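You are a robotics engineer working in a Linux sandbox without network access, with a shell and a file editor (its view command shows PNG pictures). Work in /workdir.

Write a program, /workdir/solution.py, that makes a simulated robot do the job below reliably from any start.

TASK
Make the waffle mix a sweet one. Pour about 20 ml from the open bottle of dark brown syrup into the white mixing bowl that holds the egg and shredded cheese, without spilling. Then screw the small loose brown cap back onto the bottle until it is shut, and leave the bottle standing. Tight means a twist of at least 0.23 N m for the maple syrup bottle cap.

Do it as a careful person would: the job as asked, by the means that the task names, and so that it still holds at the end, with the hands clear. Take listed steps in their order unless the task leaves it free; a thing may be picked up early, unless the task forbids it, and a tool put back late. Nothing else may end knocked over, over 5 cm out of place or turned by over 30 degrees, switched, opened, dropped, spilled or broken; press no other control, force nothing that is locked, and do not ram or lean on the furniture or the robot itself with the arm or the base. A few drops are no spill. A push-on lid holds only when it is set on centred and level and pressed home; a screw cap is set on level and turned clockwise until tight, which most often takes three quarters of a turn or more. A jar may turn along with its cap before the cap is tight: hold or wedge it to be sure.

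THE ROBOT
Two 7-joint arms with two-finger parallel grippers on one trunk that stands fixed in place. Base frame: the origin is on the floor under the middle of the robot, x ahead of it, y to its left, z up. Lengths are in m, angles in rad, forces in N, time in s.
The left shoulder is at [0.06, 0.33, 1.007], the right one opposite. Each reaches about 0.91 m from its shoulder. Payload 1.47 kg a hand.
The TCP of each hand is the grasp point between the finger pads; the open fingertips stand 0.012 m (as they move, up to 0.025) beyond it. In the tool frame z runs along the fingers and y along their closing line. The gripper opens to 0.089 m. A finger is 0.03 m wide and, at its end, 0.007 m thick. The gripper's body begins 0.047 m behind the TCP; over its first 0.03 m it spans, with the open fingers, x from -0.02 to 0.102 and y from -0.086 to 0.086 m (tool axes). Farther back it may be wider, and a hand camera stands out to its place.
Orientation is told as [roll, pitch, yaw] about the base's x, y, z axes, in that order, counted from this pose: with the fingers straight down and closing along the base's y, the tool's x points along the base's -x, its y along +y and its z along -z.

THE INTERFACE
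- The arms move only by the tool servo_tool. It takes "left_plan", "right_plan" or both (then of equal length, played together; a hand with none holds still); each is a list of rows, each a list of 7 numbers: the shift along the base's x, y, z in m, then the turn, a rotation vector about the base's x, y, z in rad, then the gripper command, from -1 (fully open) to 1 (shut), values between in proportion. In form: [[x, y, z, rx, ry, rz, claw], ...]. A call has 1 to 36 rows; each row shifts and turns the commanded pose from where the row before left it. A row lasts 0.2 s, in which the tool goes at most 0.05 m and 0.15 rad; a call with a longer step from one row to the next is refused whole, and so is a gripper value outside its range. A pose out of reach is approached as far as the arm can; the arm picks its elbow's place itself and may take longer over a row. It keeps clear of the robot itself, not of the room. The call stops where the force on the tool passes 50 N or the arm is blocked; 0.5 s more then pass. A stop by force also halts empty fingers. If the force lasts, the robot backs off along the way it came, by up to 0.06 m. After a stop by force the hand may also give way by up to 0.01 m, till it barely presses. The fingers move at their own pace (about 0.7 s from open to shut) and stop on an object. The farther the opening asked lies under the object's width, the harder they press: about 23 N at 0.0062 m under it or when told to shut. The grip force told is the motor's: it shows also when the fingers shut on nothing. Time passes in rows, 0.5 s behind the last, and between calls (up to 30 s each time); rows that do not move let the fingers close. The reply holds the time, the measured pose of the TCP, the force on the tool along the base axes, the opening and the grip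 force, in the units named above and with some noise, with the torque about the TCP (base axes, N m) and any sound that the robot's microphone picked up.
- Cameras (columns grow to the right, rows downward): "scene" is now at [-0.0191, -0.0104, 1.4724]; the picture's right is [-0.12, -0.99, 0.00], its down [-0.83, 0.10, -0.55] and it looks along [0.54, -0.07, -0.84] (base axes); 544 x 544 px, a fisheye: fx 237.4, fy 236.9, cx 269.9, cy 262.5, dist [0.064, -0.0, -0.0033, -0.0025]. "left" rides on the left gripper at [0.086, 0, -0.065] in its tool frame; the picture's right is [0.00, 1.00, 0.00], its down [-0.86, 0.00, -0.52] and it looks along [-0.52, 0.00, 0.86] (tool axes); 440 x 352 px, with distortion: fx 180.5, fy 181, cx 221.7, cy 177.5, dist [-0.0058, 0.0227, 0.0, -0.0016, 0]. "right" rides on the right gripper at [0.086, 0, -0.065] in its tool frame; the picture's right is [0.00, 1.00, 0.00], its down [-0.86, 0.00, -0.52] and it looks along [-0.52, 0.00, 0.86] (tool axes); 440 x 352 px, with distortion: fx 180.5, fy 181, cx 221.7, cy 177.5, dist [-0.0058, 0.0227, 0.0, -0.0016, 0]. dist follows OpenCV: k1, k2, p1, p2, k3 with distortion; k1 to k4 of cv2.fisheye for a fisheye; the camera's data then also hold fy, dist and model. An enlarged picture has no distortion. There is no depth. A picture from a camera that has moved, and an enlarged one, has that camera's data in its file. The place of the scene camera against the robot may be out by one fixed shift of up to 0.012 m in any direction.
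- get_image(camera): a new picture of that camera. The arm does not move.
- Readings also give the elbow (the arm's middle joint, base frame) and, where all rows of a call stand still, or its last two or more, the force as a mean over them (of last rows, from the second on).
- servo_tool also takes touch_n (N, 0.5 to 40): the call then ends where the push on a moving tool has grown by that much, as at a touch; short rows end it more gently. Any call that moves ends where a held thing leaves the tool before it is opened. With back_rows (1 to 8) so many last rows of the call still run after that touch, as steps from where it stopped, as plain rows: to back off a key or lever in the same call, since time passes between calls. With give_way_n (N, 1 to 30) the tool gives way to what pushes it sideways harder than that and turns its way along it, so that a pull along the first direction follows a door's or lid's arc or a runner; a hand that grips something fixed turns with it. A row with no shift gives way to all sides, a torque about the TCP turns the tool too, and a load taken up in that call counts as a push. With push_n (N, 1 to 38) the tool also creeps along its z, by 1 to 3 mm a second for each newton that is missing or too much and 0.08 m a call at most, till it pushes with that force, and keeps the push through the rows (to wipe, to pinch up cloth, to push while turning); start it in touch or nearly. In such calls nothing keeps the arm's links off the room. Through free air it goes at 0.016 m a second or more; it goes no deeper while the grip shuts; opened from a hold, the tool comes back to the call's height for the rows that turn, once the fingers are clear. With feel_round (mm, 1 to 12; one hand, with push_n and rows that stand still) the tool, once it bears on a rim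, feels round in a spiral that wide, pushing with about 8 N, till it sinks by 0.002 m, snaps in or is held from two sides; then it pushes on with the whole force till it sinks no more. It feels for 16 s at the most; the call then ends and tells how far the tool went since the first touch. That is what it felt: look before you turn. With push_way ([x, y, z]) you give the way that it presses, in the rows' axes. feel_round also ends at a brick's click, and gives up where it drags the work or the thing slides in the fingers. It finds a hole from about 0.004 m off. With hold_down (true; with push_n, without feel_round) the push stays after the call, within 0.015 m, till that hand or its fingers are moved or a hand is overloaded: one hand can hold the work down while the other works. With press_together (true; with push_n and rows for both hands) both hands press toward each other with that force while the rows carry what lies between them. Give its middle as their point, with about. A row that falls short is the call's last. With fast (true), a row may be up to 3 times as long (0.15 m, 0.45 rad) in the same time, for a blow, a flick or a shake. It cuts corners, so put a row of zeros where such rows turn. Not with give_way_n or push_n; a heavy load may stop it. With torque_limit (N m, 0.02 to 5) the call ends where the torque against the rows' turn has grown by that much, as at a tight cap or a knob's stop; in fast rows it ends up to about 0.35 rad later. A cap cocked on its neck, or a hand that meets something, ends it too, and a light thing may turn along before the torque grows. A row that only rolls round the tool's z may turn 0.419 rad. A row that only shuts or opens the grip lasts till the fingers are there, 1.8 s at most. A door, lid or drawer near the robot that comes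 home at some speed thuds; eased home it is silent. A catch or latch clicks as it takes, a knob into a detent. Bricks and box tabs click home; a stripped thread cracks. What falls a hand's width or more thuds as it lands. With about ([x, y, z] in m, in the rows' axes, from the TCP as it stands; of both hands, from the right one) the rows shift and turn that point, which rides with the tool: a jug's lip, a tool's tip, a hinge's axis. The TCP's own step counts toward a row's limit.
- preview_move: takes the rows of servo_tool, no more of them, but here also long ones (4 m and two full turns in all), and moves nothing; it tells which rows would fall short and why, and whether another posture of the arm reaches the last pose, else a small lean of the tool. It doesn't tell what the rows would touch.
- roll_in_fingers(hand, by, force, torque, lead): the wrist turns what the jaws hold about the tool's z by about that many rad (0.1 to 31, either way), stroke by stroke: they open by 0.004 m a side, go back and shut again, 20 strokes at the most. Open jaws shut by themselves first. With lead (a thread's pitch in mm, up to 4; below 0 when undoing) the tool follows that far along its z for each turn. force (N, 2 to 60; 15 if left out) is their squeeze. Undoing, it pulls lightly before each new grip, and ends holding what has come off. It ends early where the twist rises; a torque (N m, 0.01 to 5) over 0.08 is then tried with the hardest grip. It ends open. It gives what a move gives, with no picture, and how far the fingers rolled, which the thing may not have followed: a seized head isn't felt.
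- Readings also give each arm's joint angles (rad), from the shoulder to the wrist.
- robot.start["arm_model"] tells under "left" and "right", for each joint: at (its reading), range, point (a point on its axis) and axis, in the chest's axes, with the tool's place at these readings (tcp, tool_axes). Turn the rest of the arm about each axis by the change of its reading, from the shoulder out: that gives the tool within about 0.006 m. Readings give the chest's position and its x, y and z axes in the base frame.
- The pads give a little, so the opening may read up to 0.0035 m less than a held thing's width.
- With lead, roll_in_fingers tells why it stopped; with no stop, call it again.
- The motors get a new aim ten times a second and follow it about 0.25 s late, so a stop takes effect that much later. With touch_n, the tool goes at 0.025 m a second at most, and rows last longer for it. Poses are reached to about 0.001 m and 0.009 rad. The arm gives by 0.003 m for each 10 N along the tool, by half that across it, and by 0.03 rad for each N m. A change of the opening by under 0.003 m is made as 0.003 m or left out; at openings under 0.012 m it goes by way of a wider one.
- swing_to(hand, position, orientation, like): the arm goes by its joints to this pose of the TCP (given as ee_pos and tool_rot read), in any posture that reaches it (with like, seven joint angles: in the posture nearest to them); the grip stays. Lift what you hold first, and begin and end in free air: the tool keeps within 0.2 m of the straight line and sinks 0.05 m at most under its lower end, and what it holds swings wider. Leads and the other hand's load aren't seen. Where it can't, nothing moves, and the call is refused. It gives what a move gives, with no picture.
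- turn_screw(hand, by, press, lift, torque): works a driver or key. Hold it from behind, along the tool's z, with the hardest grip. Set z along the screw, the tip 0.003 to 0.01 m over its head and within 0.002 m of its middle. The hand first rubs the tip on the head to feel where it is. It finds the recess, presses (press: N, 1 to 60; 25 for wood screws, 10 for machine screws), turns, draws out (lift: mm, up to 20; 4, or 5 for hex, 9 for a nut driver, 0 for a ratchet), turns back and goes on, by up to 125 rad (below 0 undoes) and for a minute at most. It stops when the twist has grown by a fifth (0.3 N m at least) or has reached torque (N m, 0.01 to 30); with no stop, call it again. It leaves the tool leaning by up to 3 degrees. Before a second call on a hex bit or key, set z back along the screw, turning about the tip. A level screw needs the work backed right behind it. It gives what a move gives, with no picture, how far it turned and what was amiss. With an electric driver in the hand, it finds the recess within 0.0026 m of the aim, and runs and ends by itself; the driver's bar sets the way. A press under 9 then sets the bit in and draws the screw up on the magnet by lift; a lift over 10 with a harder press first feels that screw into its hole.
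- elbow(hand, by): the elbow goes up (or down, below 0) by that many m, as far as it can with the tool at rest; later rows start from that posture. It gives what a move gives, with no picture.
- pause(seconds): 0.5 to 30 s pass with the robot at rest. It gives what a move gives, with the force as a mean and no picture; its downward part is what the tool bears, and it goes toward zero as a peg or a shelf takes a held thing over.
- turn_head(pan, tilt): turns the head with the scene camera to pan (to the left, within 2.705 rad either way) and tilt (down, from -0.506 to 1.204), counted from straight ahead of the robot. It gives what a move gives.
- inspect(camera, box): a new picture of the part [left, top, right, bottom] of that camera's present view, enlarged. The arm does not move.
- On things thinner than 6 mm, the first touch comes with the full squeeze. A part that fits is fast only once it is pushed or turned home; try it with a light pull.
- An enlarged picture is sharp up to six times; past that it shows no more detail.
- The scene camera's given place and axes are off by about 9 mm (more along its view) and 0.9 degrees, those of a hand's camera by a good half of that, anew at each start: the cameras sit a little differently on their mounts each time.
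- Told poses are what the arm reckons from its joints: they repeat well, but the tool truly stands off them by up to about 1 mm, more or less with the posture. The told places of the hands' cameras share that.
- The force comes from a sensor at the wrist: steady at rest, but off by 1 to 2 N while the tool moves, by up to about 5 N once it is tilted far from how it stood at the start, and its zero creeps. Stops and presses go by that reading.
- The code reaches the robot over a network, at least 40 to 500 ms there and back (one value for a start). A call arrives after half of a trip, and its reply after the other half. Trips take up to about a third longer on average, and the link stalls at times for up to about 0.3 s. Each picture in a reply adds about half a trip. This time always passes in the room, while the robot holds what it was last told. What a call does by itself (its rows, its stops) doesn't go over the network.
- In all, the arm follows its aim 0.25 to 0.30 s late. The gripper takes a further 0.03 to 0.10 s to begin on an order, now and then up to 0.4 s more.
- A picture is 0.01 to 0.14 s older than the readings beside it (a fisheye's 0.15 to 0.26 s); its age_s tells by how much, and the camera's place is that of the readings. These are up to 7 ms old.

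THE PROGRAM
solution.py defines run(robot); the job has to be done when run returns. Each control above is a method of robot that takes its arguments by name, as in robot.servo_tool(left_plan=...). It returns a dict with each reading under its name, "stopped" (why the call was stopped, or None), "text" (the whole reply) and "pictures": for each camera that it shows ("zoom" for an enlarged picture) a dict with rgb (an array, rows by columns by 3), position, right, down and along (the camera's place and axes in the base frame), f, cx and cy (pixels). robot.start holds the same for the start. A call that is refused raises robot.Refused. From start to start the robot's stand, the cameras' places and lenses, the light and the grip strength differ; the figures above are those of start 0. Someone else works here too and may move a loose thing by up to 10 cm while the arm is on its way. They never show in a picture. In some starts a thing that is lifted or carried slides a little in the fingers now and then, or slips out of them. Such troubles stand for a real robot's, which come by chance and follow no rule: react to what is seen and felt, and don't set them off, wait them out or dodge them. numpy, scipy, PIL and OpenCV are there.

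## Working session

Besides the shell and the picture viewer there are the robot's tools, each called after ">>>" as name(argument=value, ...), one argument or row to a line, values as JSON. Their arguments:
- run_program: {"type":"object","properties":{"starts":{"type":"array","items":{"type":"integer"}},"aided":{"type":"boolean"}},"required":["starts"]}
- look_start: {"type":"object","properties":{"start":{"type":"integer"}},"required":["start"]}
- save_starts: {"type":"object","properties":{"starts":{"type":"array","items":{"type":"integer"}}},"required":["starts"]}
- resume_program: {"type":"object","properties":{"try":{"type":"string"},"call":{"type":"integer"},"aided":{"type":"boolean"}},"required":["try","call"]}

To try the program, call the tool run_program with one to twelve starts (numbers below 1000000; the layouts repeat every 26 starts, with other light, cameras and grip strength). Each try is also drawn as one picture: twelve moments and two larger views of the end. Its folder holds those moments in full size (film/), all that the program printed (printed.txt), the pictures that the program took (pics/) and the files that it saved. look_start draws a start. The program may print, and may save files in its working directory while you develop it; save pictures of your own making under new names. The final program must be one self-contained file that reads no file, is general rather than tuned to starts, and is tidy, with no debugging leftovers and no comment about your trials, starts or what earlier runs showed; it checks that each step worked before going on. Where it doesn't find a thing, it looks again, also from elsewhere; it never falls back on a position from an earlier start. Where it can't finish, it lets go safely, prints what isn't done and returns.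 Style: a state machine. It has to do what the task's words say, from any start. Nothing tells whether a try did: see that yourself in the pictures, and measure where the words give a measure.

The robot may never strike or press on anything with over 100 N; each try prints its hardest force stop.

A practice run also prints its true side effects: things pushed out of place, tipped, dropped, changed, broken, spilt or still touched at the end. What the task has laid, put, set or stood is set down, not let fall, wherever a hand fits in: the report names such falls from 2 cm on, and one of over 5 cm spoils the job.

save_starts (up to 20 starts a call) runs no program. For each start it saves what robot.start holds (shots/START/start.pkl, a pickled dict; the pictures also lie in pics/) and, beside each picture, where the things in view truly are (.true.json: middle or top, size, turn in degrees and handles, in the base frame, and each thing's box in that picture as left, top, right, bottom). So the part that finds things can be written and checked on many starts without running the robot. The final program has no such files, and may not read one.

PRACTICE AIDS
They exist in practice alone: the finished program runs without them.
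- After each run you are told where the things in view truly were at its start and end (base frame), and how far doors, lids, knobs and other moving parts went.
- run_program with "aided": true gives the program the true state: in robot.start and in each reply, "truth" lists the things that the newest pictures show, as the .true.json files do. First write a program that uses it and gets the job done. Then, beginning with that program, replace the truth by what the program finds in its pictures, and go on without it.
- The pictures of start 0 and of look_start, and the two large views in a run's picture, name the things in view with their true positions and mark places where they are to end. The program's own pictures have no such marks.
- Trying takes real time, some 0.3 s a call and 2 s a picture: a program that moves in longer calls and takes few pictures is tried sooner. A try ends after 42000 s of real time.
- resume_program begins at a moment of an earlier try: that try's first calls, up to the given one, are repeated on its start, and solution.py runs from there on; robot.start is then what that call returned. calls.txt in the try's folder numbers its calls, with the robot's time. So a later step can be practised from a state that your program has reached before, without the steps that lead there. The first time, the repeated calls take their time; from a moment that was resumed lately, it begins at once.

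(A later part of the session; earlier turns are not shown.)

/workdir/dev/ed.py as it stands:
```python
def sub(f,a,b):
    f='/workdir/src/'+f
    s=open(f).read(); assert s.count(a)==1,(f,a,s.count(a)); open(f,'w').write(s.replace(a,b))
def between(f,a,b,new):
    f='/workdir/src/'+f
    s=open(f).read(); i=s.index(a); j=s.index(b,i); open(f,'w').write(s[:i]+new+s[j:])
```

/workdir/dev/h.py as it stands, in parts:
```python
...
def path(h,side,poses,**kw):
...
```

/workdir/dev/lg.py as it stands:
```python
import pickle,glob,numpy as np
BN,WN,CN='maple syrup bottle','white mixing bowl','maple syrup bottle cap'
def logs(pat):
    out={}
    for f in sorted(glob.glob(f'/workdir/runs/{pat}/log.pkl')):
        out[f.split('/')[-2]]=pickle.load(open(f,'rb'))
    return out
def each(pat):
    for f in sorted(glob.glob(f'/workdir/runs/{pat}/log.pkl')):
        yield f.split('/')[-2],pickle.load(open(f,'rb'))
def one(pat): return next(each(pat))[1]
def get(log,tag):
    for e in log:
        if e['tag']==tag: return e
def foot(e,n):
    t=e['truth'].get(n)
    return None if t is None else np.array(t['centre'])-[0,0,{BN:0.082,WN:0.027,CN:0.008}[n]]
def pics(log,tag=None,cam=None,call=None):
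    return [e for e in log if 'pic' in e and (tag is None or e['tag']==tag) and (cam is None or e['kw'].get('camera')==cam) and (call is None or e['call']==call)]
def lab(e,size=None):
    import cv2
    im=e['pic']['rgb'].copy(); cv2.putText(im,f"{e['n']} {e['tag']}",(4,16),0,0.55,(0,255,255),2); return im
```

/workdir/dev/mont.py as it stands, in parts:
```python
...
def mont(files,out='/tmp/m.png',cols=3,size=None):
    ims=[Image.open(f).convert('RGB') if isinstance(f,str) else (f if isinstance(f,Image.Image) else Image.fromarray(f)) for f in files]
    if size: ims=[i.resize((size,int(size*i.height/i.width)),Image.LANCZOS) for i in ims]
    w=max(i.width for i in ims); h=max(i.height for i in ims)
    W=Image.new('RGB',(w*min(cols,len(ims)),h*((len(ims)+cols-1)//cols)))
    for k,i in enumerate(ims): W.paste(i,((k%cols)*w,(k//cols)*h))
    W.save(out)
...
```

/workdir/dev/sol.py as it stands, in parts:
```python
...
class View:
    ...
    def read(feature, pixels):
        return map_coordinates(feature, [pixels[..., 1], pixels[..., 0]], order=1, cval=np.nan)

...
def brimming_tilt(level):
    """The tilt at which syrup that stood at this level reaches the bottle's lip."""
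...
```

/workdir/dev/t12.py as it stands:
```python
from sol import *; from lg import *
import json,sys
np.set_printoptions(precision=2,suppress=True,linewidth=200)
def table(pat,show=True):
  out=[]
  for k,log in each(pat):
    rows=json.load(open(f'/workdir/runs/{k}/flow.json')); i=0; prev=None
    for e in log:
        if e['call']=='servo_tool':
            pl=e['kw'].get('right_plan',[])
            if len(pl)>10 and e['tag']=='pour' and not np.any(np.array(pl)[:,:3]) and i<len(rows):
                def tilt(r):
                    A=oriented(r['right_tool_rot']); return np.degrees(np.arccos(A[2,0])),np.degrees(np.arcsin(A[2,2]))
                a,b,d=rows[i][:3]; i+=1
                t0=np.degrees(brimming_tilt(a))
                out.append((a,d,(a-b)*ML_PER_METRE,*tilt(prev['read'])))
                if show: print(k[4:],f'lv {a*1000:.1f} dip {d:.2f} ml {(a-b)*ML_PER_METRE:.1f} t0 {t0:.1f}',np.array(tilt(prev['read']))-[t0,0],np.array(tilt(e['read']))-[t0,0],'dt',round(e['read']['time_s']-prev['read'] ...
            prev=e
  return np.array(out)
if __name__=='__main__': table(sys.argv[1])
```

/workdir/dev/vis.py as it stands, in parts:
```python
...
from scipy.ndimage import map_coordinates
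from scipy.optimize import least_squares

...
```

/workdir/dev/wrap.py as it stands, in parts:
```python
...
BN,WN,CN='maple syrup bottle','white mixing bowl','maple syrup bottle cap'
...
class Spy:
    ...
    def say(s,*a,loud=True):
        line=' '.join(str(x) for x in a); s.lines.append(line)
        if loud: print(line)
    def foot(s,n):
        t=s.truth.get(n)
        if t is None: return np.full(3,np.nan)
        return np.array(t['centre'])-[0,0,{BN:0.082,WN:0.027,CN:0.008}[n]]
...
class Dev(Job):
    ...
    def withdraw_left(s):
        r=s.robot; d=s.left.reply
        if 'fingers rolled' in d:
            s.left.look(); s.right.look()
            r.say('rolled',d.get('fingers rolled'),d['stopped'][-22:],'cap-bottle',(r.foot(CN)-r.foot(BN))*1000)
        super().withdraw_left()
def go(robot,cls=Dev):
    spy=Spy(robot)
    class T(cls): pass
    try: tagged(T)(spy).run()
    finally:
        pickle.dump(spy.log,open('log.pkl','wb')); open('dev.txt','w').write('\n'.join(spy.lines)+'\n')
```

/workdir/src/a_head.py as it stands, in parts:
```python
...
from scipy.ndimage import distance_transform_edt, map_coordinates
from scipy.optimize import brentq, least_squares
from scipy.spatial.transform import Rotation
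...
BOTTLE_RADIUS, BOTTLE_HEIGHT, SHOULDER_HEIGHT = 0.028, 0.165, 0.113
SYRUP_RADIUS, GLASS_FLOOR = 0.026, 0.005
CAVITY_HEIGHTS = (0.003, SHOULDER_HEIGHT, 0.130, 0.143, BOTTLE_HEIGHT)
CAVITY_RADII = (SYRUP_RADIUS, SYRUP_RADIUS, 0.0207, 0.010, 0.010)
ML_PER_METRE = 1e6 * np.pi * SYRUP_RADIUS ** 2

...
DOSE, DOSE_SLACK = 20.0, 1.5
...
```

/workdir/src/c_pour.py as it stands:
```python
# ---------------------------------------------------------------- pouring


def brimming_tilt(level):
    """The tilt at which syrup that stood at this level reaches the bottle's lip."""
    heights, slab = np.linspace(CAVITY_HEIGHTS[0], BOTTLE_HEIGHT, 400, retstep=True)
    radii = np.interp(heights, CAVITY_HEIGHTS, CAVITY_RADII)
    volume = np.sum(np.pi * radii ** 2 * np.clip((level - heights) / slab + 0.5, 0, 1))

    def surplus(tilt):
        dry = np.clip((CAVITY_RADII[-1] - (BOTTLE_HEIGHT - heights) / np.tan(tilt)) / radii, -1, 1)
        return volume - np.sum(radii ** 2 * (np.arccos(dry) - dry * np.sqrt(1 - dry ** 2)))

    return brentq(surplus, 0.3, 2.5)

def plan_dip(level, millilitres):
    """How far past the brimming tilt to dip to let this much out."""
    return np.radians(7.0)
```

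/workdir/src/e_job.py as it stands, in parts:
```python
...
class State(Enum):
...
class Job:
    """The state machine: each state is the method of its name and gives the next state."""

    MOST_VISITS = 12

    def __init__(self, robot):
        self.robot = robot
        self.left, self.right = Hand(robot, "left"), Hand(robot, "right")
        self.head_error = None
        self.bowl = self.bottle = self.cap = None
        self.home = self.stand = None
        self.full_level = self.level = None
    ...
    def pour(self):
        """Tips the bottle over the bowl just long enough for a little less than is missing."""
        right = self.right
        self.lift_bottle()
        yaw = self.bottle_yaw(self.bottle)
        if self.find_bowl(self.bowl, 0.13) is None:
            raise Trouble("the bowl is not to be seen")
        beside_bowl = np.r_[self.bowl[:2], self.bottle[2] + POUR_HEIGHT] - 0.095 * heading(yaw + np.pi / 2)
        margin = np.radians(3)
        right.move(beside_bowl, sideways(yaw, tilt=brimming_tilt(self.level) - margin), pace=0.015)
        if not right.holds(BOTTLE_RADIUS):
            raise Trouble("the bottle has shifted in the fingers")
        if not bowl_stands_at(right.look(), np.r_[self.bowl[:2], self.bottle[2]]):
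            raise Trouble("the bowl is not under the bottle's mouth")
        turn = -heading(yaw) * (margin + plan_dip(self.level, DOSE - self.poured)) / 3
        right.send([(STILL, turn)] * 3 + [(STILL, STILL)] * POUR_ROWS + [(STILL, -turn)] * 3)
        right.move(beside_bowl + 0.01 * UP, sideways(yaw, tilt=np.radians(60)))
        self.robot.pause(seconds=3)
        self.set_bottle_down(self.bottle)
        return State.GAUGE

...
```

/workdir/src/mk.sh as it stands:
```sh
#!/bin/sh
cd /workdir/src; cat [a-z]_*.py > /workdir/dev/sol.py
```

>>> run_program(
  starts=[21,22,23,24,25,26,27,28],
  aided=true,
)

```text
start 21: the program ran to its end; ended at 189 s after 141 calls; force stops 0; side effects: none; picture: runs/017_start21/film.png
truly, at the start (base frame, m): maple syrup bottle middle [0.7, -0.13, 1.016], turned -90.0 degrees; white mixing bowl middle [0.665, 0.019, 0.961], turned -90.0 degrees; maple syrup bottle cap middle [0.63, 0.15, 0.942], turned -90.0 degrees
truly, at the end (base frame, m): maple syrup bottle middle [0.704, -0.133, 1.016], turned -103.0 degrees; white mixing bowl middle [0.665, 0.019, 0.961], turned -90.0 degrees; steel fork middle [0.602, -0.203, 0.942], turned 74.0 degrees; steel spoon middle [0.773, -0.199, 0.942], turned 12.0 degrees; maple syrup bottle cap middle [0.63, 0.15, 0.942], turned -90.0 degrees; wooden chopping board middle [0.721, -0.066, 0.924], turned -90.0 degrees; steel frying pan middle [0.711, -0.637, 0.965], turned -78.0 degrees
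truly, parts that move: fourth counter drawer slides from 0 (shut) to 380 (open) mm: 0 at the start, 0 to 0 on the way, 0 at the end; waffle maker lid turns from 0 (shut) to 114 (open) degrees: 114 at the start, 114 to 114 on the way, 114 at the end; waffle maker switch slides from 0 (shut) to 12 (open) mm: 0 at the start, 0 to 0 on the way, 0 at the end
err [-2.1  0.5  2.3]
POUR: the bottle is not in its place between the fingers
[71.6 11.4 18.3] [63.0 6.0 2.0] [62.1 6.9 3.3] [60.5 10.5 12.9] [54.4 7.7 4.5]

start 22: the program ran to its end; ended at 211 s after 119 calls; force stops 0; side effects: none; picture: runs/017_start22/film.png
truly, at the start (base frame, m): maple syrup bottle middle [0.75, -0.13, 1.016], turned -90.0 degrees; white mixing bowl middle [0.715, 0.019, 0.961], turned -90.0 degrees
truly, at the end (base frame, m): maple syrup bottle middle [0.752, -0.133, 1.016], turned -91.0 degrees; white mixing bowl middle [0.715, 0.019, 0.961], turned -90.0 degrees; steel fork middle [0.652, -0.203, 0.942], turned 74.0 degrees; steel spoon middle [0.823, -0.199, 0.942], turned 12.0 degrees; maple syrup bottle cap middle [0.68, 0.15, 0.942], turned -90.0 degrees; wooden chopping board middle [0.771, -0.066, 0.924], turned -90.0 degrees; steel frying pan middle [0.761, -0.637, 0.965], turned -78.0 degrees
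truly, parts that move: fourth counter drawer slides from 0 (shut) to 380 (open) mm: 0 at the start, 0 to 0 on the way, 0 at the end; waffle maker lid turns from 0 (shut) to 114 (open) degrees: 114 at the start, 114 to 114 on the way, 114 at the end; waffle maker switch slides from 0 (shut) to 12 (open) mm: 0 at the start, 0 to 0 on the way, 0 at the end
err [ 1.  -1.2 -0.3]
[90.9 10.5 18.7] [82.1 6.1 2.9] [80.7 8.0 9.1] [76.5 9.4 11.6] [71.0 5.7 2.4]

start 23: the program ran to its end; ended at 183 s after 119 calls; force stops 0; side effects: none; picture: runs/017_start23/film.png
truly, at the start (base frame, m): maple syrup bottle middle [0.7, -0.13, 1.016], turned -90.0 degrees; white mixing bowl middle [0.665, 0.019, 0.961], turned -90.0 degrees; maple syrup bottle cap middle [0.63, 0.15, 0.942], turned -90.0 degrees; steel fork middle [0.602, -0.203, 0.942], turned 74.0 degrees
truly, at the end (base frame, m): maple syrup bottle middle [0.7, -0.133, 1.016], turned -92.0 degrees; white mixing bowl middle [0.665, 0.019, 0.961], turned -90.0 degrees; steel fork middle [0.602, -0.203, 0.942], turned 74.0 degrees; steel spoon middle [0.773, -0.199, 0.942], turned 12.0 degrees; maple syrup bottle cap middle [0.63, 0.15, 0.942], turned -90.0 degrees; wooden chopping board middle [0.721, -0.066, 0.924], turned -90.0 degrees; steel frying pan middle [0.711, -0.637, 0.965], turned -78.0 degrees
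truly, parts that move: fourth counter drawer slides from 0 (shut) to 380 (open) mm: 0 at the start, 0 to 0 on the way, 0 at the end; waffle maker lid turns from 0 (shut) to 114 (open) degrees: 114 at the start, 114 to 114 on the way, 114 at the end; waffle maker switch slides from 0 (shut) to 12 (open) mm: 0 at the start, 0 to 0 on the way, 0 at the end
err [ 0.1 -1.2  0.1]
[79.5 12.4 24.5] [67.9 4.5 0.7] [67.6 6.1 2.9] [66.3 10.6 14.3] [59.5 5.2 1.1]

start 24: the program ran to its end; ended at 214 s after 141 calls; force stops 0; side effects: none; picture: runs/017_start24/film.png
truly, at the start (base frame, m): maple syrup bottle middle [0.75, -0.13, 1.016], turned -90.0 degrees; white mixing bowl middle [0.715, 0.019, 0.961], turned -90.0 degrees; steel fork middle [0.652, -0.203, 0.942], turned 74.0 degrees
truly, at the end (base frame, m): maple syrup bottle middle [0.762, -0.122, 1.016], turned -78.0 degrees; white mixing bowl middle [0.715, 0.019, 0.961], turned -90.0 degrees; steel fork middle [0.652, -0.203, 0.942], turned 74.0 degrees; steel spoon middle [0.823, -0.199, 0.942], turned 12.0 degrees; maple syrup bottle cap middle [0.68, 0.15, 0.942], turned -90.0 degrees; wooden chopping board middle [0.771, -0.066, 0.924], turned -90.0 degrees; steel frying pan middle [0.761, -0.637, 0.965], turned -78.0 degrees
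truly, parts that move: fourth counter drawer slides from 0 (shut) to 380 (open) mm: 0 at the start, 0 to 0 on the way, 0 at the end; waffle maker lid turns from 0 (shut) to 114 (open) degrees: 114 at the start, 114 to 114 on the way, 114 at the end; waffle maker switch slides from 0 (shut) to 12 (open) mm: 0 at the start, 0 to 0 on the way, 0 at the end
err [-0.6  1.6 -2.7]
POUR: the bottle is not in its place between the fingers
[89.5 10.6 18.2] [81.0 4.9 1.6] [80.2 8.6 9.2] [75.9 10.7 14.9] [68.9 5.2 2.4]

start 25: the program ran to its end; ended at 320 s after 252 calls; force stops 0; side effects: none; picture: runs/017_start25/film.png
truly, at the start (base frame, m): maple syrup bottle middle [0.75, -0.13, 1.016], turned -90.0 degrees; white mixing bowl middle [0.715, 0.019, 0.961], turned -90.0 degrees
truly, at the end (base frame, m): maple syrup bottle middle [0.77, -0.136, 1.016], turned -80.0 degrees; white mixing bowl middle [0.715, 0.019, 0.961], turned -90.0 degrees; steel fork middle [0.652, -0.203, 0.942], turned 74.0 degrees; steel spoon middle [0.823, -0.199, 0.942], turned 12.0 degrees; maple syrup bottle cap middle [0.68, 0.15, 0.942], turned -90.0 degrees; wooden chopping board middle [0.771, -0.066, 0.924], turned -90.0 degrees; steel frying pan middle [0.761, -0.637, 0.965], turned -78.0 degrees
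truly, parts that move: fourth counter drawer slides from 0 (shut) to 380 (open) mm: 0 at the start, 0 to 0 on the way, 0 at the end; waffle maker lid turns from 0 (shut) to 114 (open) degrees: 114 at the start, 114 to 114 on the way, 114 at the end; waffle maker switch slides from 0 (shut) to 12 (open) mm: 0 at the start, 0 to 0 on the way, 0 at the end
err [ 0.6 -0.9 -0.5]
POUR: the bottle is not in its place between the fingers
POUR: the bottle is not in its place between the fingers
POUR: the bottle is not in its place between the fingers
POUR: the bottle is not in its place between the fingers
POUR: the bottle is not in its place between the fingers
POUR: the right hand did not arrive: stopped in row 5 (right hand): the held thing left the tool; the commanded pose is now the measured one
[95.6 10.6 17.3] [87.4 6.2 4.9] [85.1 6.8 4.2] [82.9 11.2 19.6] [73.9 5.4 2.2]

start 26: the program ran to its end; ended at 221 s after 142 calls; force stops 0; side effects: none; picture: runs/017_start26/film.png
truly, at the start (base frame, m): maple syrup bottle middle [0.75, -0.08, 1.016], turned -90.0 degrees; white mixing bowl middle [0.715, 0.069, 0.961], turned -90.0 degrees; steel fork middle [0.652, -0.153, 0.942], turned 74.0 degrees; maple syrup bottle cap middle [0.68, 0.2, 0.942], turned -90.0 degrees
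truly, at the end (base frame, m): maple syrup bottle middle [0.762, -0.074, 1.016], turned -100.0 degrees; white mixing bowl middle [0.715, 0.069, 0.961], turned -90.0 degrees; steel fork middle [0.652, -0.153, 0.942], turned 74.0 degrees; maple syrup bottle cap middle [0.68, 0.2, 0.942], turned -90.0 degrees; steel frying pan middle [0.761, -0.587, 0.965], turned -78.0 degrees; steel spoon middle [0.823, -0.149, 0.942], turned 12.0 degrees
truly, parts that move: fourth counter drawer slides from 0 (shut) to 380 (open) mm: 0 at the start, 0 to 0 on the way, 0 at the end; waffle maker lid turns from 0 (shut) to 114 (open) degrees: 114 at the start, 114 to 114 on the way, 114 at the end; waffle maker switch slides from 0 (shut) to 12 (open) mm: 0 at the start, 0 to 0 on the way, 0 at the end
err [ 0.8 -0.4 -3.5]
POUR: the right hand did not arrive: stopped in row 5 (right hand): the held thing left the tool; the commanded pose is now the measured one
[76.3 12.0 20.2] [66.7 6.3 3.0] [65.3 6.3 2.4] [64.1 11.7 16.6] [56.3 7.6 4.4]

start 27: the program ran to its end; ended at 190 s after 119 calls; force stops 0; side effects: none; picture: runs/017_start27/film.png
truly, at the start (base frame, m): maple syrup bottle middle [0.7, -0.13, 1.016], turned -90.0 degrees; white mixing bowl middle [0.665, 0.019, 0.961], turned -90.0 degrees; maple syrup bottle cap middle [0.63, 0.15, 0.942], turned -90.0 degrees
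truly, at the end (base frame, m): maple syrup bottle middle [0.703, -0.121, 1.016], turned -85.0 degrees; white mixing bowl middle [0.665, 0.019, 0.961], turned -90.0 degrees; steel fork middle [0.602, -0.203, 0.942], turned 74.0 degrees; steel spoon middle [0.773, -0.199, 0.942], turned 12.0 degrees; maple syrup bottle cap middle [0.63, 0.15, 0.942], turned -90.0 degrees; wooden chopping board middle [0.721, -0.066, 0.924], turned -90.0 degrees; steel frying pan middle [0.711, -0.637, 0.965], turned -78.0 degrees
truly, parts that move: fourth counter drawer slides from 0 (shut) to 380 (open) mm: 0 at the start, 0 to 0 on the way, 0 at the end; waffle maker lid turns from 0 (shut) to 114 (open) degrees: 114 at the start, 114 to 114 on the way, 114 at the end; waffle maker switch slides from 0 (shut) to 12 (open) mm: 0 at the start, 0 to 0 on the way, 0 at the end
err [-0.5  1.  -2.3]
[75.8 10.3 14.7] [68.8 6.1 2.6] [67.6 9.0 9.2] [63.3 12.3 20.7] [53.6 6.9 3.2]

start 28: the program ran to its end; ended at 293 s after 165 calls; force stops 0; side effects: none; picture: runs/017_start28/film.png
truly, at the start (base frame, m): maple syrup bottle middle [0.75, -0.13, 1.016], turned -90.0 degrees; white mixing bowl middle [0.715, 0.019, 0.961], turned -90.0 degrees; maple syrup bottle cap middle [0.68, 0.15, 0.942], turned -90.0 degrees
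truly, at the end (base frame, m): maple syrup bottle middle [0.767, -0.141, 1.016], turned -80.0 degrees; white mixing bowl middle [0.715, 0.019, 0.961], turned -90.0 degrees; steel fork middle [0.652, -0.203, 0.942], turned 74.0 degrees; maple syrup bottle cap middle [0.68, 0.15, 0.942], turned -90.0 degrees; steel spoon middle [0.823, -0.199, 0.942], turned 12.0 degrees; wooden chopping board middle [0.771, -0.066, 0.924], turned -90.0 degrees; steel frying pan middle [0.761, -0.637, 0.965], turned -78.0 degrees
truly, parts that move: fourth counter drawer slides from 0 (shut) to 380 (open) mm: 0 at the start, 0 to 0 on the way, 0 at the end; waffle maker lid turns from 0 (shut) to 114 (open) degrees: 114 at the start, 114 to 114 on the way, 114 at the end; waffle maker switch slides from 0 (shut) to 12 (open) mm: 0 at the start, 0 to 0 on the way, 0 at the end
err [-1.  -1.7 -0.8]
POUR: the right hand did not arrive: stopped in row 5 (right hand): the held thing left the tool; the commanded pose is now the measured one
POUR: the right hand did not arrive: stopped in row 5 (right hand): the held thing left the tool; the commanded pose is now the measured one
[88.4 11.0 19.4] [79.3 5.2 2.2] [78.3 8.6 10.1] [73.5 11.1 18.9] [64.6 5.2 1.9]
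```

```bash
cd /workdir/dev && python - <<'E'
from t12 import *
D=table('017*',False)
lv,dip,ml,tilt,pitch=D.T
t0=np.degrees([brimming_tilt(l) for l in lv]); act=dip+(tilt-(t0-3))
for name,d in (('cmd',dip),('measured',act)):
  for kind in range(3):
    def f(p):
        d0=p[1]+(p[3]*(lv-0.08)*100 if kind!=1 else 0); c=p[0]*(1+(p[4]*(lv-0.08)*100 if kind>0 else 0))
        return c*np.maximum(d-d0,0)**p[2]
    r=least_squares(lambda p:(f(p)-ml)/np.sqrt(1+ml/5),[0.5,3,1.7,0,0]); e=f(r.x)-ml
    print(name,kind,r.x.round(4).tolist(),'rms',e.std().round(2),'big',e[ml>12].std().round(2),np.abs(e).max().round(2),'small',e[ml<6].std().round(2))
E
python - <<'E'
import sys; sys.path.insert(0,'/workdir/dev')
from sol import *; from lg import *
np.set_printoptions(precision=1,suppress=True,linewidth=200)
for k,log in each('01[67]*'):
    last=None
    for i,e in enumerate(log):
        if 'right_ee_pos' in e['read']: last=e['read']
        if e['tag']=='recover' and log[i-1]['tag']=='pour':
            p=log[i-1]; r=[x['read'] for x in log[:i] if 'right_ee_pos' in x['read']][-1]
            print(k[4:],p['n'],p['call'],'tcp z',round(r['right_ee_pos'][2]-0.934,3),'foot',(foot(p,BN)-[*r['right_ee_pos'][:2],0.934])*1000,'tilt',p['truth'][BN]['tilt'],r['right_opening'],[l for x in log[i-3:i+3] for l in x['read']['text'].split('\n') if 'sound' in l])
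E
```

```text
start16 82 get_image tcp z 0.162 foot [ 1.1  0.5 46. ] tilt 1 0.0541 []
start16 104 servo_tool tcp z 0.161 foot [ 2.2 -0.5  1. ] tilt 0 0.0232 []
start16 146 servo_tool tcp z 0.162 foot [ 3.4 -0.3  1. ] tilt 0 0.0232 []
start21 64 get_image tcp z 0.161 foot [ 4. -1. 39.] tilt 0 0.0527 []
start24 100 get_image tcp z 0.156 foot [ 2.9 -0.4 45. ] tilt 2 0.0528 []
start25 46 get_image tcp z 0.159 foot [ 0.8 -0.2 34. ] tilt 0 0.053 []
start25 68 get_image tcp z 0.159 foot [ 2.   0.4 43. ] tilt 0 0.0527 []
start25 90 get_image tcp z 0.16 foot [ 1.1  0.9 36. ] tilt 1 0.0527 []
start25 148 get_image tcp z 0.157 foot [ 5.4  0.3 41. ] tilt 0 0.0527 []
start25 170 get_image tcp z 0.158 foot [ 4.4  0.  45. ] tilt 0 0.0527 []
start25 209 servo_tool tcp z 0.16 foot [5.  0.2 1. ] tilt 0 0.0231 []
start26 45 servo_tool tcp z 0.16 foot [9.6 2.  1. ] tilt 0 0.023 []
start28 45 servo_tool tcp z 0.16 foot [2.  0.4 1. ] tilt 0 0.0227 []
start28 104 servo_tool tcp z 0.16 foot [16.8  0.1  1. ] tilt 0 0.023 []Traceback (most recent call last):
  File "<stdin>", line 3, in <module>
ValueError: not enough values to unpack (expected 5, got 0)
```

```bash
cd /workdir/dev && sed -i 's/len(pl)>10/len(pl)>8/' t12.py && python - <<'E'
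from t12 import *
D=table('017*',False)
lv,dip,ml,tilt,pitch=D.T
t0=np.degrees([brimming_tilt(l) for l in lv]); act=dip+(tilt-(t0-3))
for name,d in (('cmd',dip),('measured',act)):
  for kind in range(3):
    def f(p):
        d0=p[1]+(p[3]*(lv-0.08)*100 if kind!=1 else 0); c=p[0]*(1+(p[4]*(lv-0.08)*100 if kind>0 else 0))
        return c*np.maximum(d-d0,0)**p[2]
    r=least_squares(lambda p:(f(p)-ml)/np.sqrt(1+ml/5),[0.5,3,1.7,0,0]); e=f(r.x)-ml
    print(name,kind,r.x.round(4).tolist(),'rms',e.std().round(2),'big',e[ml>12].std().round(2),np.abs(e).max().round(2),'small',e[ml<6].std().round(2))
for l in (0.05,0.06,0.07,0.08,0.09,0.1,0.11): print(l,np.degrees(brimming_tilt(l)))
E
```

```text
cmd 0 [0.2288, 2.1429, 1.9968, -0.4146, 0.0] rms 0.7 big 0.93 1.9 small 0.45
cmd 1 [0.2555, 2.4974, 1.9879, 0.0404, 0.108] rms 0.74 big 0.95 1.91 small 0.49
cmd 2 [0.2464, 2.2469, 1.9737, -0.3676, 0.0133] rms 0.7 big 0.93 1.91 small 0.45
measured 0 [0.4169, 2.7055, 1.78, -0.3803, 0.0] rms 0.74 big 0.96 2.23 small 0.48
measured 1 [0.3677, 2.8054, 1.8525, 0.0273, 0.0935] rms 0.85 big 1.06 2.3 small 0.56
measured 2 [0.3029, 2.2335, 1.8819, -0.6103, -0.0687] rms 0.7 big 0.91 2.06 small 0.46
0.05 87.20401044970727
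0.06 85.3505826682254
0.07 83.50970630050647
0.08 81.64236632494143
0.09 79.69384770385487
0.1 77.53967313232496
0.11 74.59417013720677
```

```bash
cd /workdir/dev && python - <<'E'
from ed import *
open('/workdir/src/c_pour.py','w').write('''# ---------------------------------------------------------------- pouring


def brimming_tilt(level):
    """The tilt at which syrup that stood at this level begins to run over the bottle's lip."""
    return np.radians(102.4 - 233.0 * level)


def dip_for(millilitres):
    """How far past the brimming tilt a short dip must go; what runs out grows with its square."""
    return np.radians(np.sqrt(millilitres / 0.229))


''')
sub('a_head.py','''CAVITY_HEIGHTS = (0.003, SHOULDER_HEIGHT, 0.130, 0.143, BOTTLE_HEIGHT)
CAVITY_RADII = (SYRUP_RADIUS, SYRUP_RADIUS, 0.0207, 0.010, 0.010)
''','')
sub('a_head.py','import brentq, least_squares','import least_squares')
sub('e_job.py','margin = np.radians(3)','margin = np.radians(5)')
sub('e_job.py','plan_dip(self.level, DOSE - self.poured)','dip_for(DOSE - DOSE_SLACK / 3 - self.poured)')
E
../src/mk.sh
cat > spill.py <<'E'
from wrap import *
class Spill(Job):
    done=False
    def find_bowl(s,near,span):
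        v=super().find_bowl(near,span)
        if s.carrying and s.robot.tag=='pour': s.bowl=np.array([0.47,0.0,0.934])
        return v
    def gauge(s):
        super().gauge(); s.robot.say(f'level {s.level*1000:.2f} poured {s.poured:.2f}')
        sol.bowl_stands_at=lambda v,f: True
        return State.POUR if s.poured<5 else State.FINISH
    def set_bottle_down(s,foot):
        s.bowl=s.robot.foot(WN); super().set_bottle_down(foot)
E
cat > ../solution.py <<'E'
import sys; sys.path.insert(0,'/workdir/dev')
from spill import *
def run(robot): go(robot,Spill)
E
```

```text
(no output)
```

>>> run_program(
  starts=[22,27],
  aided=true,
)

```text
start 22: the program ran to its end; ended at 79 s after 47 calls; force stops 0; side effects: spilled 20 ml or g; something was spilt; picture: runs/018_start22/film.png
truly, at the start (base frame, m): maple syrup bottle middle [0.75, -0.13, 1.016], turned -90.0 degrees; white mixing bowl middle [0.715, 0.019, 0.961], turned -90.0 degrees
truly, at the end (base frame, m): maple syrup bottle middle [0.75, -0.131, 1.016], turned -90.0 degrees; white mixing bowl middle [0.715, 0.019, 0.961], turned -90.0 degrees; steel fork middle [0.652, -0.203, 0.942], turned 74.0 degrees; maple syrup bottle cap middle [0.68, 0.15, 0.942], turned -90.0 degrees; steel spoon middle [0.823, -0.199, 0.942], turned 12.0 degrees; wooden chopping board middle [0.771, -0.066, 0.924], turned -90.0 degrees; steel frying pan middle [0.761, -0.637, 0.965], turned -78.0 degrees
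truly, parts that move: fourth counter drawer slides from 0 (shut) to 380 (open) mm: 0 at the start, 0 to 0 on the way, 0 at the end; waffle maker lid turns from 0 (shut) to 114 (open) degrees: 114 at the start, 114 to 114 on the way, 114 at the end; waffle maker switch slides from 0 (shut) to 12 (open) mm: 0 at the start, 0 to 0 on the way, 0 at the end
level 90.98 poured 0.00
level 81.75 poured 19.59
Poured 19.6 ml.
Not done: the cap is not screwed on.

start 27: the program ran to its end; ended at 71 s after 47 calls; force stops 0; side effects: spilled 21 ml or g; something was spilt; picture: runs/018_start27/film.png
truly, at the start (base frame, m): maple syrup bottle middle [0.7, -0.13, 1.016], turned -90.0 degrees; white mixing bowl middle [0.665, 0.019, 0.961], turned -90.0 degrees; maple syrup bottle cap middle [0.63, 0.15, 0.942], turned -90.0 degrees
truly, at the end (base frame, m): maple syrup bottle middle [0.7, -0.128, 1.016], turned -90.0 degrees; white mixing bowl middle [0.665, 0.019, 0.961], turned -90.0 degrees; steel fork middle [0.602, -0.203, 0.942], turned 74.0 degrees; steel spoon middle [0.773, -0.199, 0.942], turned 12.0 degrees; maple syrup bottle cap middle [0.63, 0.15, 0.942], turned -90.0 degrees; wooden chopping board middle [0.721, -0.066, 0.924], turned -90.0 degrees; steel frying pan middle [0.711, -0.637, 0.965], turned -78.0 degrees
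truly, parts that move: fourth counter drawer slides from 0 (shut) to 380 (open) mm: 0 at the start, 0 to 0 on the way, 0 at the end; waffle maker lid turns from 0 (shut) to 114 (open) degrees: 114 at the start, 114 to 114 on the way, 114 at the end; waffle maker switch slides from 0 (shut) to 12 (open) mm: 0 at the start, 0 to 0 on the way, 0 at the end
level 75.78 poured 0.00
level 66.55 poured 19.62
Poured 19.6 ml.
Not done: the cap is not screwed on.
```

```bash
cd /workdir/dev && python - <<'E'
from ed import *
sub('a_head.py','ML_PER_METRE = 1e6 * np.pi * SYRUP_RADIUS ** 2','ML_PER_METRE = 2200.0')
sub('c_pour.py','0.229','0.237')
sub('e_job.py','MOST_VISITS = 12','MOST_VISITS = 20')
s=open('wrap.py').read()
s=s.replace("if 'fingers rolled' in d:","if 'fingers rolled' in d:")
open('wrap.py','w').write(s)
E
../src/mk.sh
cat > ../solution.py <<'E'
import sys; sys.path.insert(0,'/workdir/dev')
from wrap import *
def run(robot): go(robot)
E
```

```text
(no output)
```

>>> run_program(
  starts=[13,14,25,29],
  aided=true,
)

```text
start 13: the program ran to its end; ended at 268 s after 171 calls; force stops 0; side effects: none; picture: runs/019_start13/film.png
truly, at the start (base frame, m): maple syrup bottle middle [0.7, -0.13, 1.016], turned -90.0 degrees; white mixing bowl middle [0.665, 0.019, 0.961], turned -90.0 degrees; maple syrup bottle cap middle [0.63, 0.15, 0.942], turned -90.0 degrees
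truly, at the end (base frame, m): maple syrup bottle middle [0.702, -0.129, 1.016], turned -89.0 degrees; white mixing bowl middle [0.665, 0.019, 0.961], turned -90.0 degrees; steel fork middle [0.602, -0.203, 0.942], turned 74.0 degrees; maple syrup bottle cap middle [0.702, -0.129, 1.094], turned -10.0 degrees; steel spoon middle [0.773, -0.199, 0.942], turned 12.0 degrees; wooden chopping board middle [0.721, -0.066, 0.924], turned -90.0 degrees; steel frying pan middle [0.711, -0.637, 0.965], turned -78.0 degrees
truly, parts that move: fourth counter drawer slides from 0 (shut) to 380 (open) mm: 0 at the start, 0 to 0 on the way, 0 at the end; waffle maker lid turns from 0 (shut) to 114 (open) degrees: 114 at the start, 114 to 114 on the way, 114 at the end; waffle maker switch slides from 0 (shut) to 12 (open) mm: 0 at the start, 0 to 0 on the way, 0 at the end; third counter drawer slides from 0 (shut) to 380 (open) mm: 0 at the start, 0 to 0 on the way, 0 at the end
cal R [-9.1  1.2  4. ] bottle err [-0.4  1.1 -1. ] bowl err [-1.  -0.6 -1. ]
gauge level 95.8 poured 0.0 [-0.6  1.6 -1. ]
gauge level 87.3 poured 18.7 [-0.5  1.7 -1.1]
cal L [-0.1  5.   0. ] cap in tool [-0.3 -0.1 26.5]
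stand [-71.4 139.4  -1.1]
HOLD_BOTTLE: the bottle can't be measured
HOLD_BOTTLE: the bottle can't be measured
HOLD_BOTTLE: the bottle can't be measured
hold err [-0.5  0.7 -0.6]
seat feels 1 [array([-5.7, -3.9,  0.8]), array([ 0.1, -0.5,  0.8]), array([ 1.4, -0.9, -9.1])] cap-bottle [  0.   0. 154.] 0
rolled 4.398 o the torque asked for cap-bottle [  0.   0. 151.]
Poured 18.7 ml.
The cap is tight.

start 14: the program ran to its end; ended at 280 s after 180 calls; force stops 0; side effects: none; picture: runs/019_start14/film.png
truly, at the start (base frame, m): maple syrup bottle middle [0.75, -0.13, 1.016], turned -90.0 degrees; white mixing bowl middle [0.715, 0.019, 0.961], turned -90.0 degrees
truly, at the end (base frame, m): maple syrup bottle middle [0.749, -0.126, 1.016], turned -82.0 degrees; white mixing bowl middle [0.715, 0.019, 0.961], turned -90.0 degrees; steel fork middle [0.652, -0.203, 0.942], turned 74.0 degrees; maple syrup bottle cap middle [0.749, -0.126, 1.094], turned 1.0 degrees; steel spoon middle [0.823, -0.199, 0.942], turned 12.0 degrees; wooden chopping board middle [0.771, -0.066, 0.924], turned -90.0 degrees; steel frying pan middle [0.761, -0.637, 0.965], turned -78.0 degrees
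truly, parts that move: fourth counter drawer slides from 0 (shut) to 380 (open) mm: 0 at the start, 0 to 0 on the way, 0 at the end; waffle maker lid turns from 0 (shut) to 114 (open) degrees: 114 at the start, 114 to 114 on the way, 114 at the end; waffle maker switch slides from 0 (shut) to 12 (open) mm: 0 at the start, 0 to 0 on the way, 0 at the end; third counter drawer slides from 0 (shut) to 380 (open) mm: 0 at the start, 0 to 0 on the way, 0 at the end
cal R [-3.2  2.3 -1. ] bottle err [0.3 0.6 1.4] bowl err [ 0.7 -0.8  1.4]
gauge level 75.5 poured 0.0 [0.2 0.7 1.3]
POUR: the bottle slipped out of the fingers
gauge level 75.5 poured -0.0 [0.3 0.6 0.7]
POUR: the bottle is not in its place between the fingers
gauge level 75.6 poured -0.3 [0.9 0.9 0.6]
gauge level 66.1 poured 20.7 [0.8 0.9 0.2]
cal L [ 7.2  3.5 -0. ] cap in tool [-1.3  0.2 27.1]
stand [-85.4 152.3   0.2]
HOLD_BOTTLE: the bottle is not where it was
HOLD_BOTTLE: the bottle is not where it was
hold err [-0.   0.7 -0.5]
seat feels 1 [array([-6.6, -2.6, -2.7]), array([ 0.2,  0.1, -3.9]), array([ -0.9,   1.8, -13.9])] cap-bottle [  0.   1. 154.] 0
rolled 4.433 o the torque asked for cap-bottle [  0.   1. 151.]
Poured 20.7 ml.
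The cap is tight.

start 25: the program ran to its end; ended at 520 s after 485 calls; force stops 0; side effects: none; picture: runs/019_start25/film.png
truly, at the start (base frame, m): maple syrup bottle middle [0.75, -0.13, 1.016], turned -90.0 degrees; white mixing bowl middle [0.715, 0.019, 0.961], turned -90.0 degrees
truly, at the end (base frame, m): maple syrup bottle middle [0.627, 0.168, 1.016], turned -62.0 degrees; white mixing bowl middle [0.715, 0.019, 0.961], turned -90.0 degrees; steel fork middle [0.652, -0.203, 0.942], turned 74.0 degrees; maple syrup bottle cap middle [0.63, 0.297, 0.922], turned -94.0 degrees; steel spoon middle [0.823, -0.199, 0.942], turned 12.0 degrees; wooden chopping board middle [0.771, -0.066, 0.924], turned -90.0 degrees; steel frying pan middle [0.761, -0.637, 0.965], turned -78.0 degrees
truly, parts that move: fourth counter drawer slides from 0 (shut) to 380 (open) mm: 0 at the start, 0 to 0 on the way, 0 at the end; waffle maker lid turns from 0 (shut) to 114 (open) degrees: 114 at the start, 114 to 114 on the way, 114 at the end; waffle maker switch slides from 0 (shut) to 12 (open) mm: 0 at the start, 0 to 0 on the way, 0 at the end; third counter drawer slides from 0 (shut) to 380 (open) mm: 0 at the start, 0 to 0 on the way, 0 at the end
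cal R [-4.3 -2.   5.9] bottle err [ 0.7 -0.9 -0.7] bowl err [  1.4 -12.9  -0.7]
gauge level 95.6 poured 0.0 [ 0.4 -0.4 -0.8]
POUR: the right hand did not arrive: stopped in row 5 (right hand): the held thing left the tool; the commanded pose is now the measured one
gauge level 95.7 poured -0.2 [ 0.6 -0.9 -0.9]
gauge level 87.1 poured 18.8 [ 0.8 -0.3 -1.2]
cal L [-0.6  1.2 -0. ] cap in tool [ 1.6  0.3 26.4]
stand [-86.1 148.2  -1.2]
HOLD_BOTTLE: the bottle can't be measured
HOLD_BOTTLE: the bottle can't be measured
HOLD_BOTTLE: the bottle can't be measured
HOLD_BOTTLE: the bottle can't be measured
HOLD_BOTTLE: the bottle can't be measured
HOLD_BOTTLE: the bottle can't be measured
HOLD_BOTTLE: the bottle can't be measured
HOLD_BOTTLE: the bottle can't be measured
HOLD_BOTTLE: the bottle can't be measured
HOLD_BOTTLE: the bottle can't be measured
HOLD_BOTTLE: the bottle can't be measured
HOLD_BOTTLE: the bottle can't be measured
HOLD_BOTTLE: the bottle can't be measured
HOLD_BOTTLE: the bottle can't be measured
HOLD_BOTTLE: the bottle can't be measured
HOLD_BOTTLE: the bottle can't be measured
HOLD_BOTTLE: the bottle can't be measured
HOLD_BOTTLE: the bottle can't be measured
HOLD_BOTTLE: the bottle can't be measured
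Poured 18.8 ml.
Not done: the cap is not screwed on.

start 29: the program ran to its end; ended at 617 s after 476 calls; force stops 0; side effects: none; picture: runs/019_start29/film.png
truly, at the start (base frame, m): maple syrup bottle middle [0.75, -0.08, 1.016], turned -90.0 degrees; white mixing bowl middle [0.715, 0.069, 0.961], turned -90.0 degrees
truly, at the end (base frame, m): maple syrup bottle middle [0.656, 0.218, 1.016], turned -79.0 degrees; white mixing bowl middle [0.715, 0.069, 0.961], turned -90.0 degrees; maple syrup bottle cap middle [0.656, 0.218, 1.094], turned 57.0 degrees; steel fork middle [0.652, -0.153, 0.942], turned 74.0 degrees; steel frying pan middle [0.761, -0.587, 0.965], turned -78.0 degrees; steel spoon middle [0.823, -0.149, 0.942], turned 12.0 degrees
truly, parts that move: fourth counter drawer slides from 0 (shut) to 380 (open) mm: 0 at the start, 0 to 0 on the way, 0 at the end; waffle maker lid turns from 0 (shut) to 114 (open) degrees: 114 at the start, 114 to 114 on the way, 114 at the end; waffle maker switch slides from 0 (shut) to 12 (open) mm: 0 at the start, 0 to 0 on the way, 0 at the end; third counter drawer slides from 0 (shut) to 380 (open) mm: 0 at the start, 0 to 0 on the way, 0 at the end
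cal R [ 2.4 -3.4 -4.2] bottle err [-1.4  0.5 -1.5] bowl err [-1.1 -3.6 -1.5]
gauge level 79.2 poured 0.0 [-1.4  0.6 -1.8]
gauge level 70.4 poured 19.4 [-1.5  1.1 -1.7]
cal L [-2.5 -2.3  0. ] cap in tool [ 0.4 -0.2 25.7]
stand [-75.  144.6  -1.7]
BRING_BOTTLE: the bottle is not in its place between the fingers
BRING_BOTTLE: the bottle is not in its place between the fingers
HOLD_BOTTLE: the bottle can't be measured
HOLD_BOTTLE: the bottle is not where it was
HOLD_BOTTLE: the bottle can't be measured
HOLD_BOTTLE: the bottle can't be measured
HOLD_BOTTLE: the bottle can't be measured
HOLD_BOTTLE: the bottle can't be measured
hold err [-1.2 -0.3 -2.4]
seat feels 0 [array([-6.1, -2.8, -0.7]), array([ 0. , -0.6, -9.8])] cap-bottle [ -1.  -1. 165.] 0
rolled 9.198 o the torque asked for cap-bottle [  0.   0. 151.]
RETURN_BOTTLE: the bottle slipped out of the fingers
RETURN_BOTTLE: the bottle is not where it was
RETURN_BOTTLE: the right hand did not arrive: stopped in row 5 (right hand): the held thing left the tool; the commanded pose is now the measured one
RETURN_BOTTLE: the bottle is not where it was
RETURN_BOTTLE: the bottle can't be measured
RETURN_BOTTLE: the bottle can't be measured
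RETURN_BOTTLE: the bottle can't be measured
RETURN_BOTTLE: the bottle can't be measured
RETURN_BOTTLE: the bottle is not where it was
RETURN_BOTTLE: the bottle can't be measured
RETURN_BOTTLE: the bottle is not where it was
RETURN_BOTTLE: the bottle can't be measured
Poured 19.4 ml.
The cap is tight.
```

```bash
cd /workdir/dev && cat > /tmp/a.py <<'E'
import sys; sys.path.insert(0,'/workdir/dev')
from lg import *; from mont import *
ims=[]
for k in ('019_start25','019_start29','019_start14'):
    log=one(k)
    es=pics(log,'hold_bottle','right')
    ims+=[lab(e) for e in es[:2]]+[lab(e) for e in es[8:10]]
mont(ims,cols=4,size=440)
E
python /tmp/a.py
```

```text
(no output)
```

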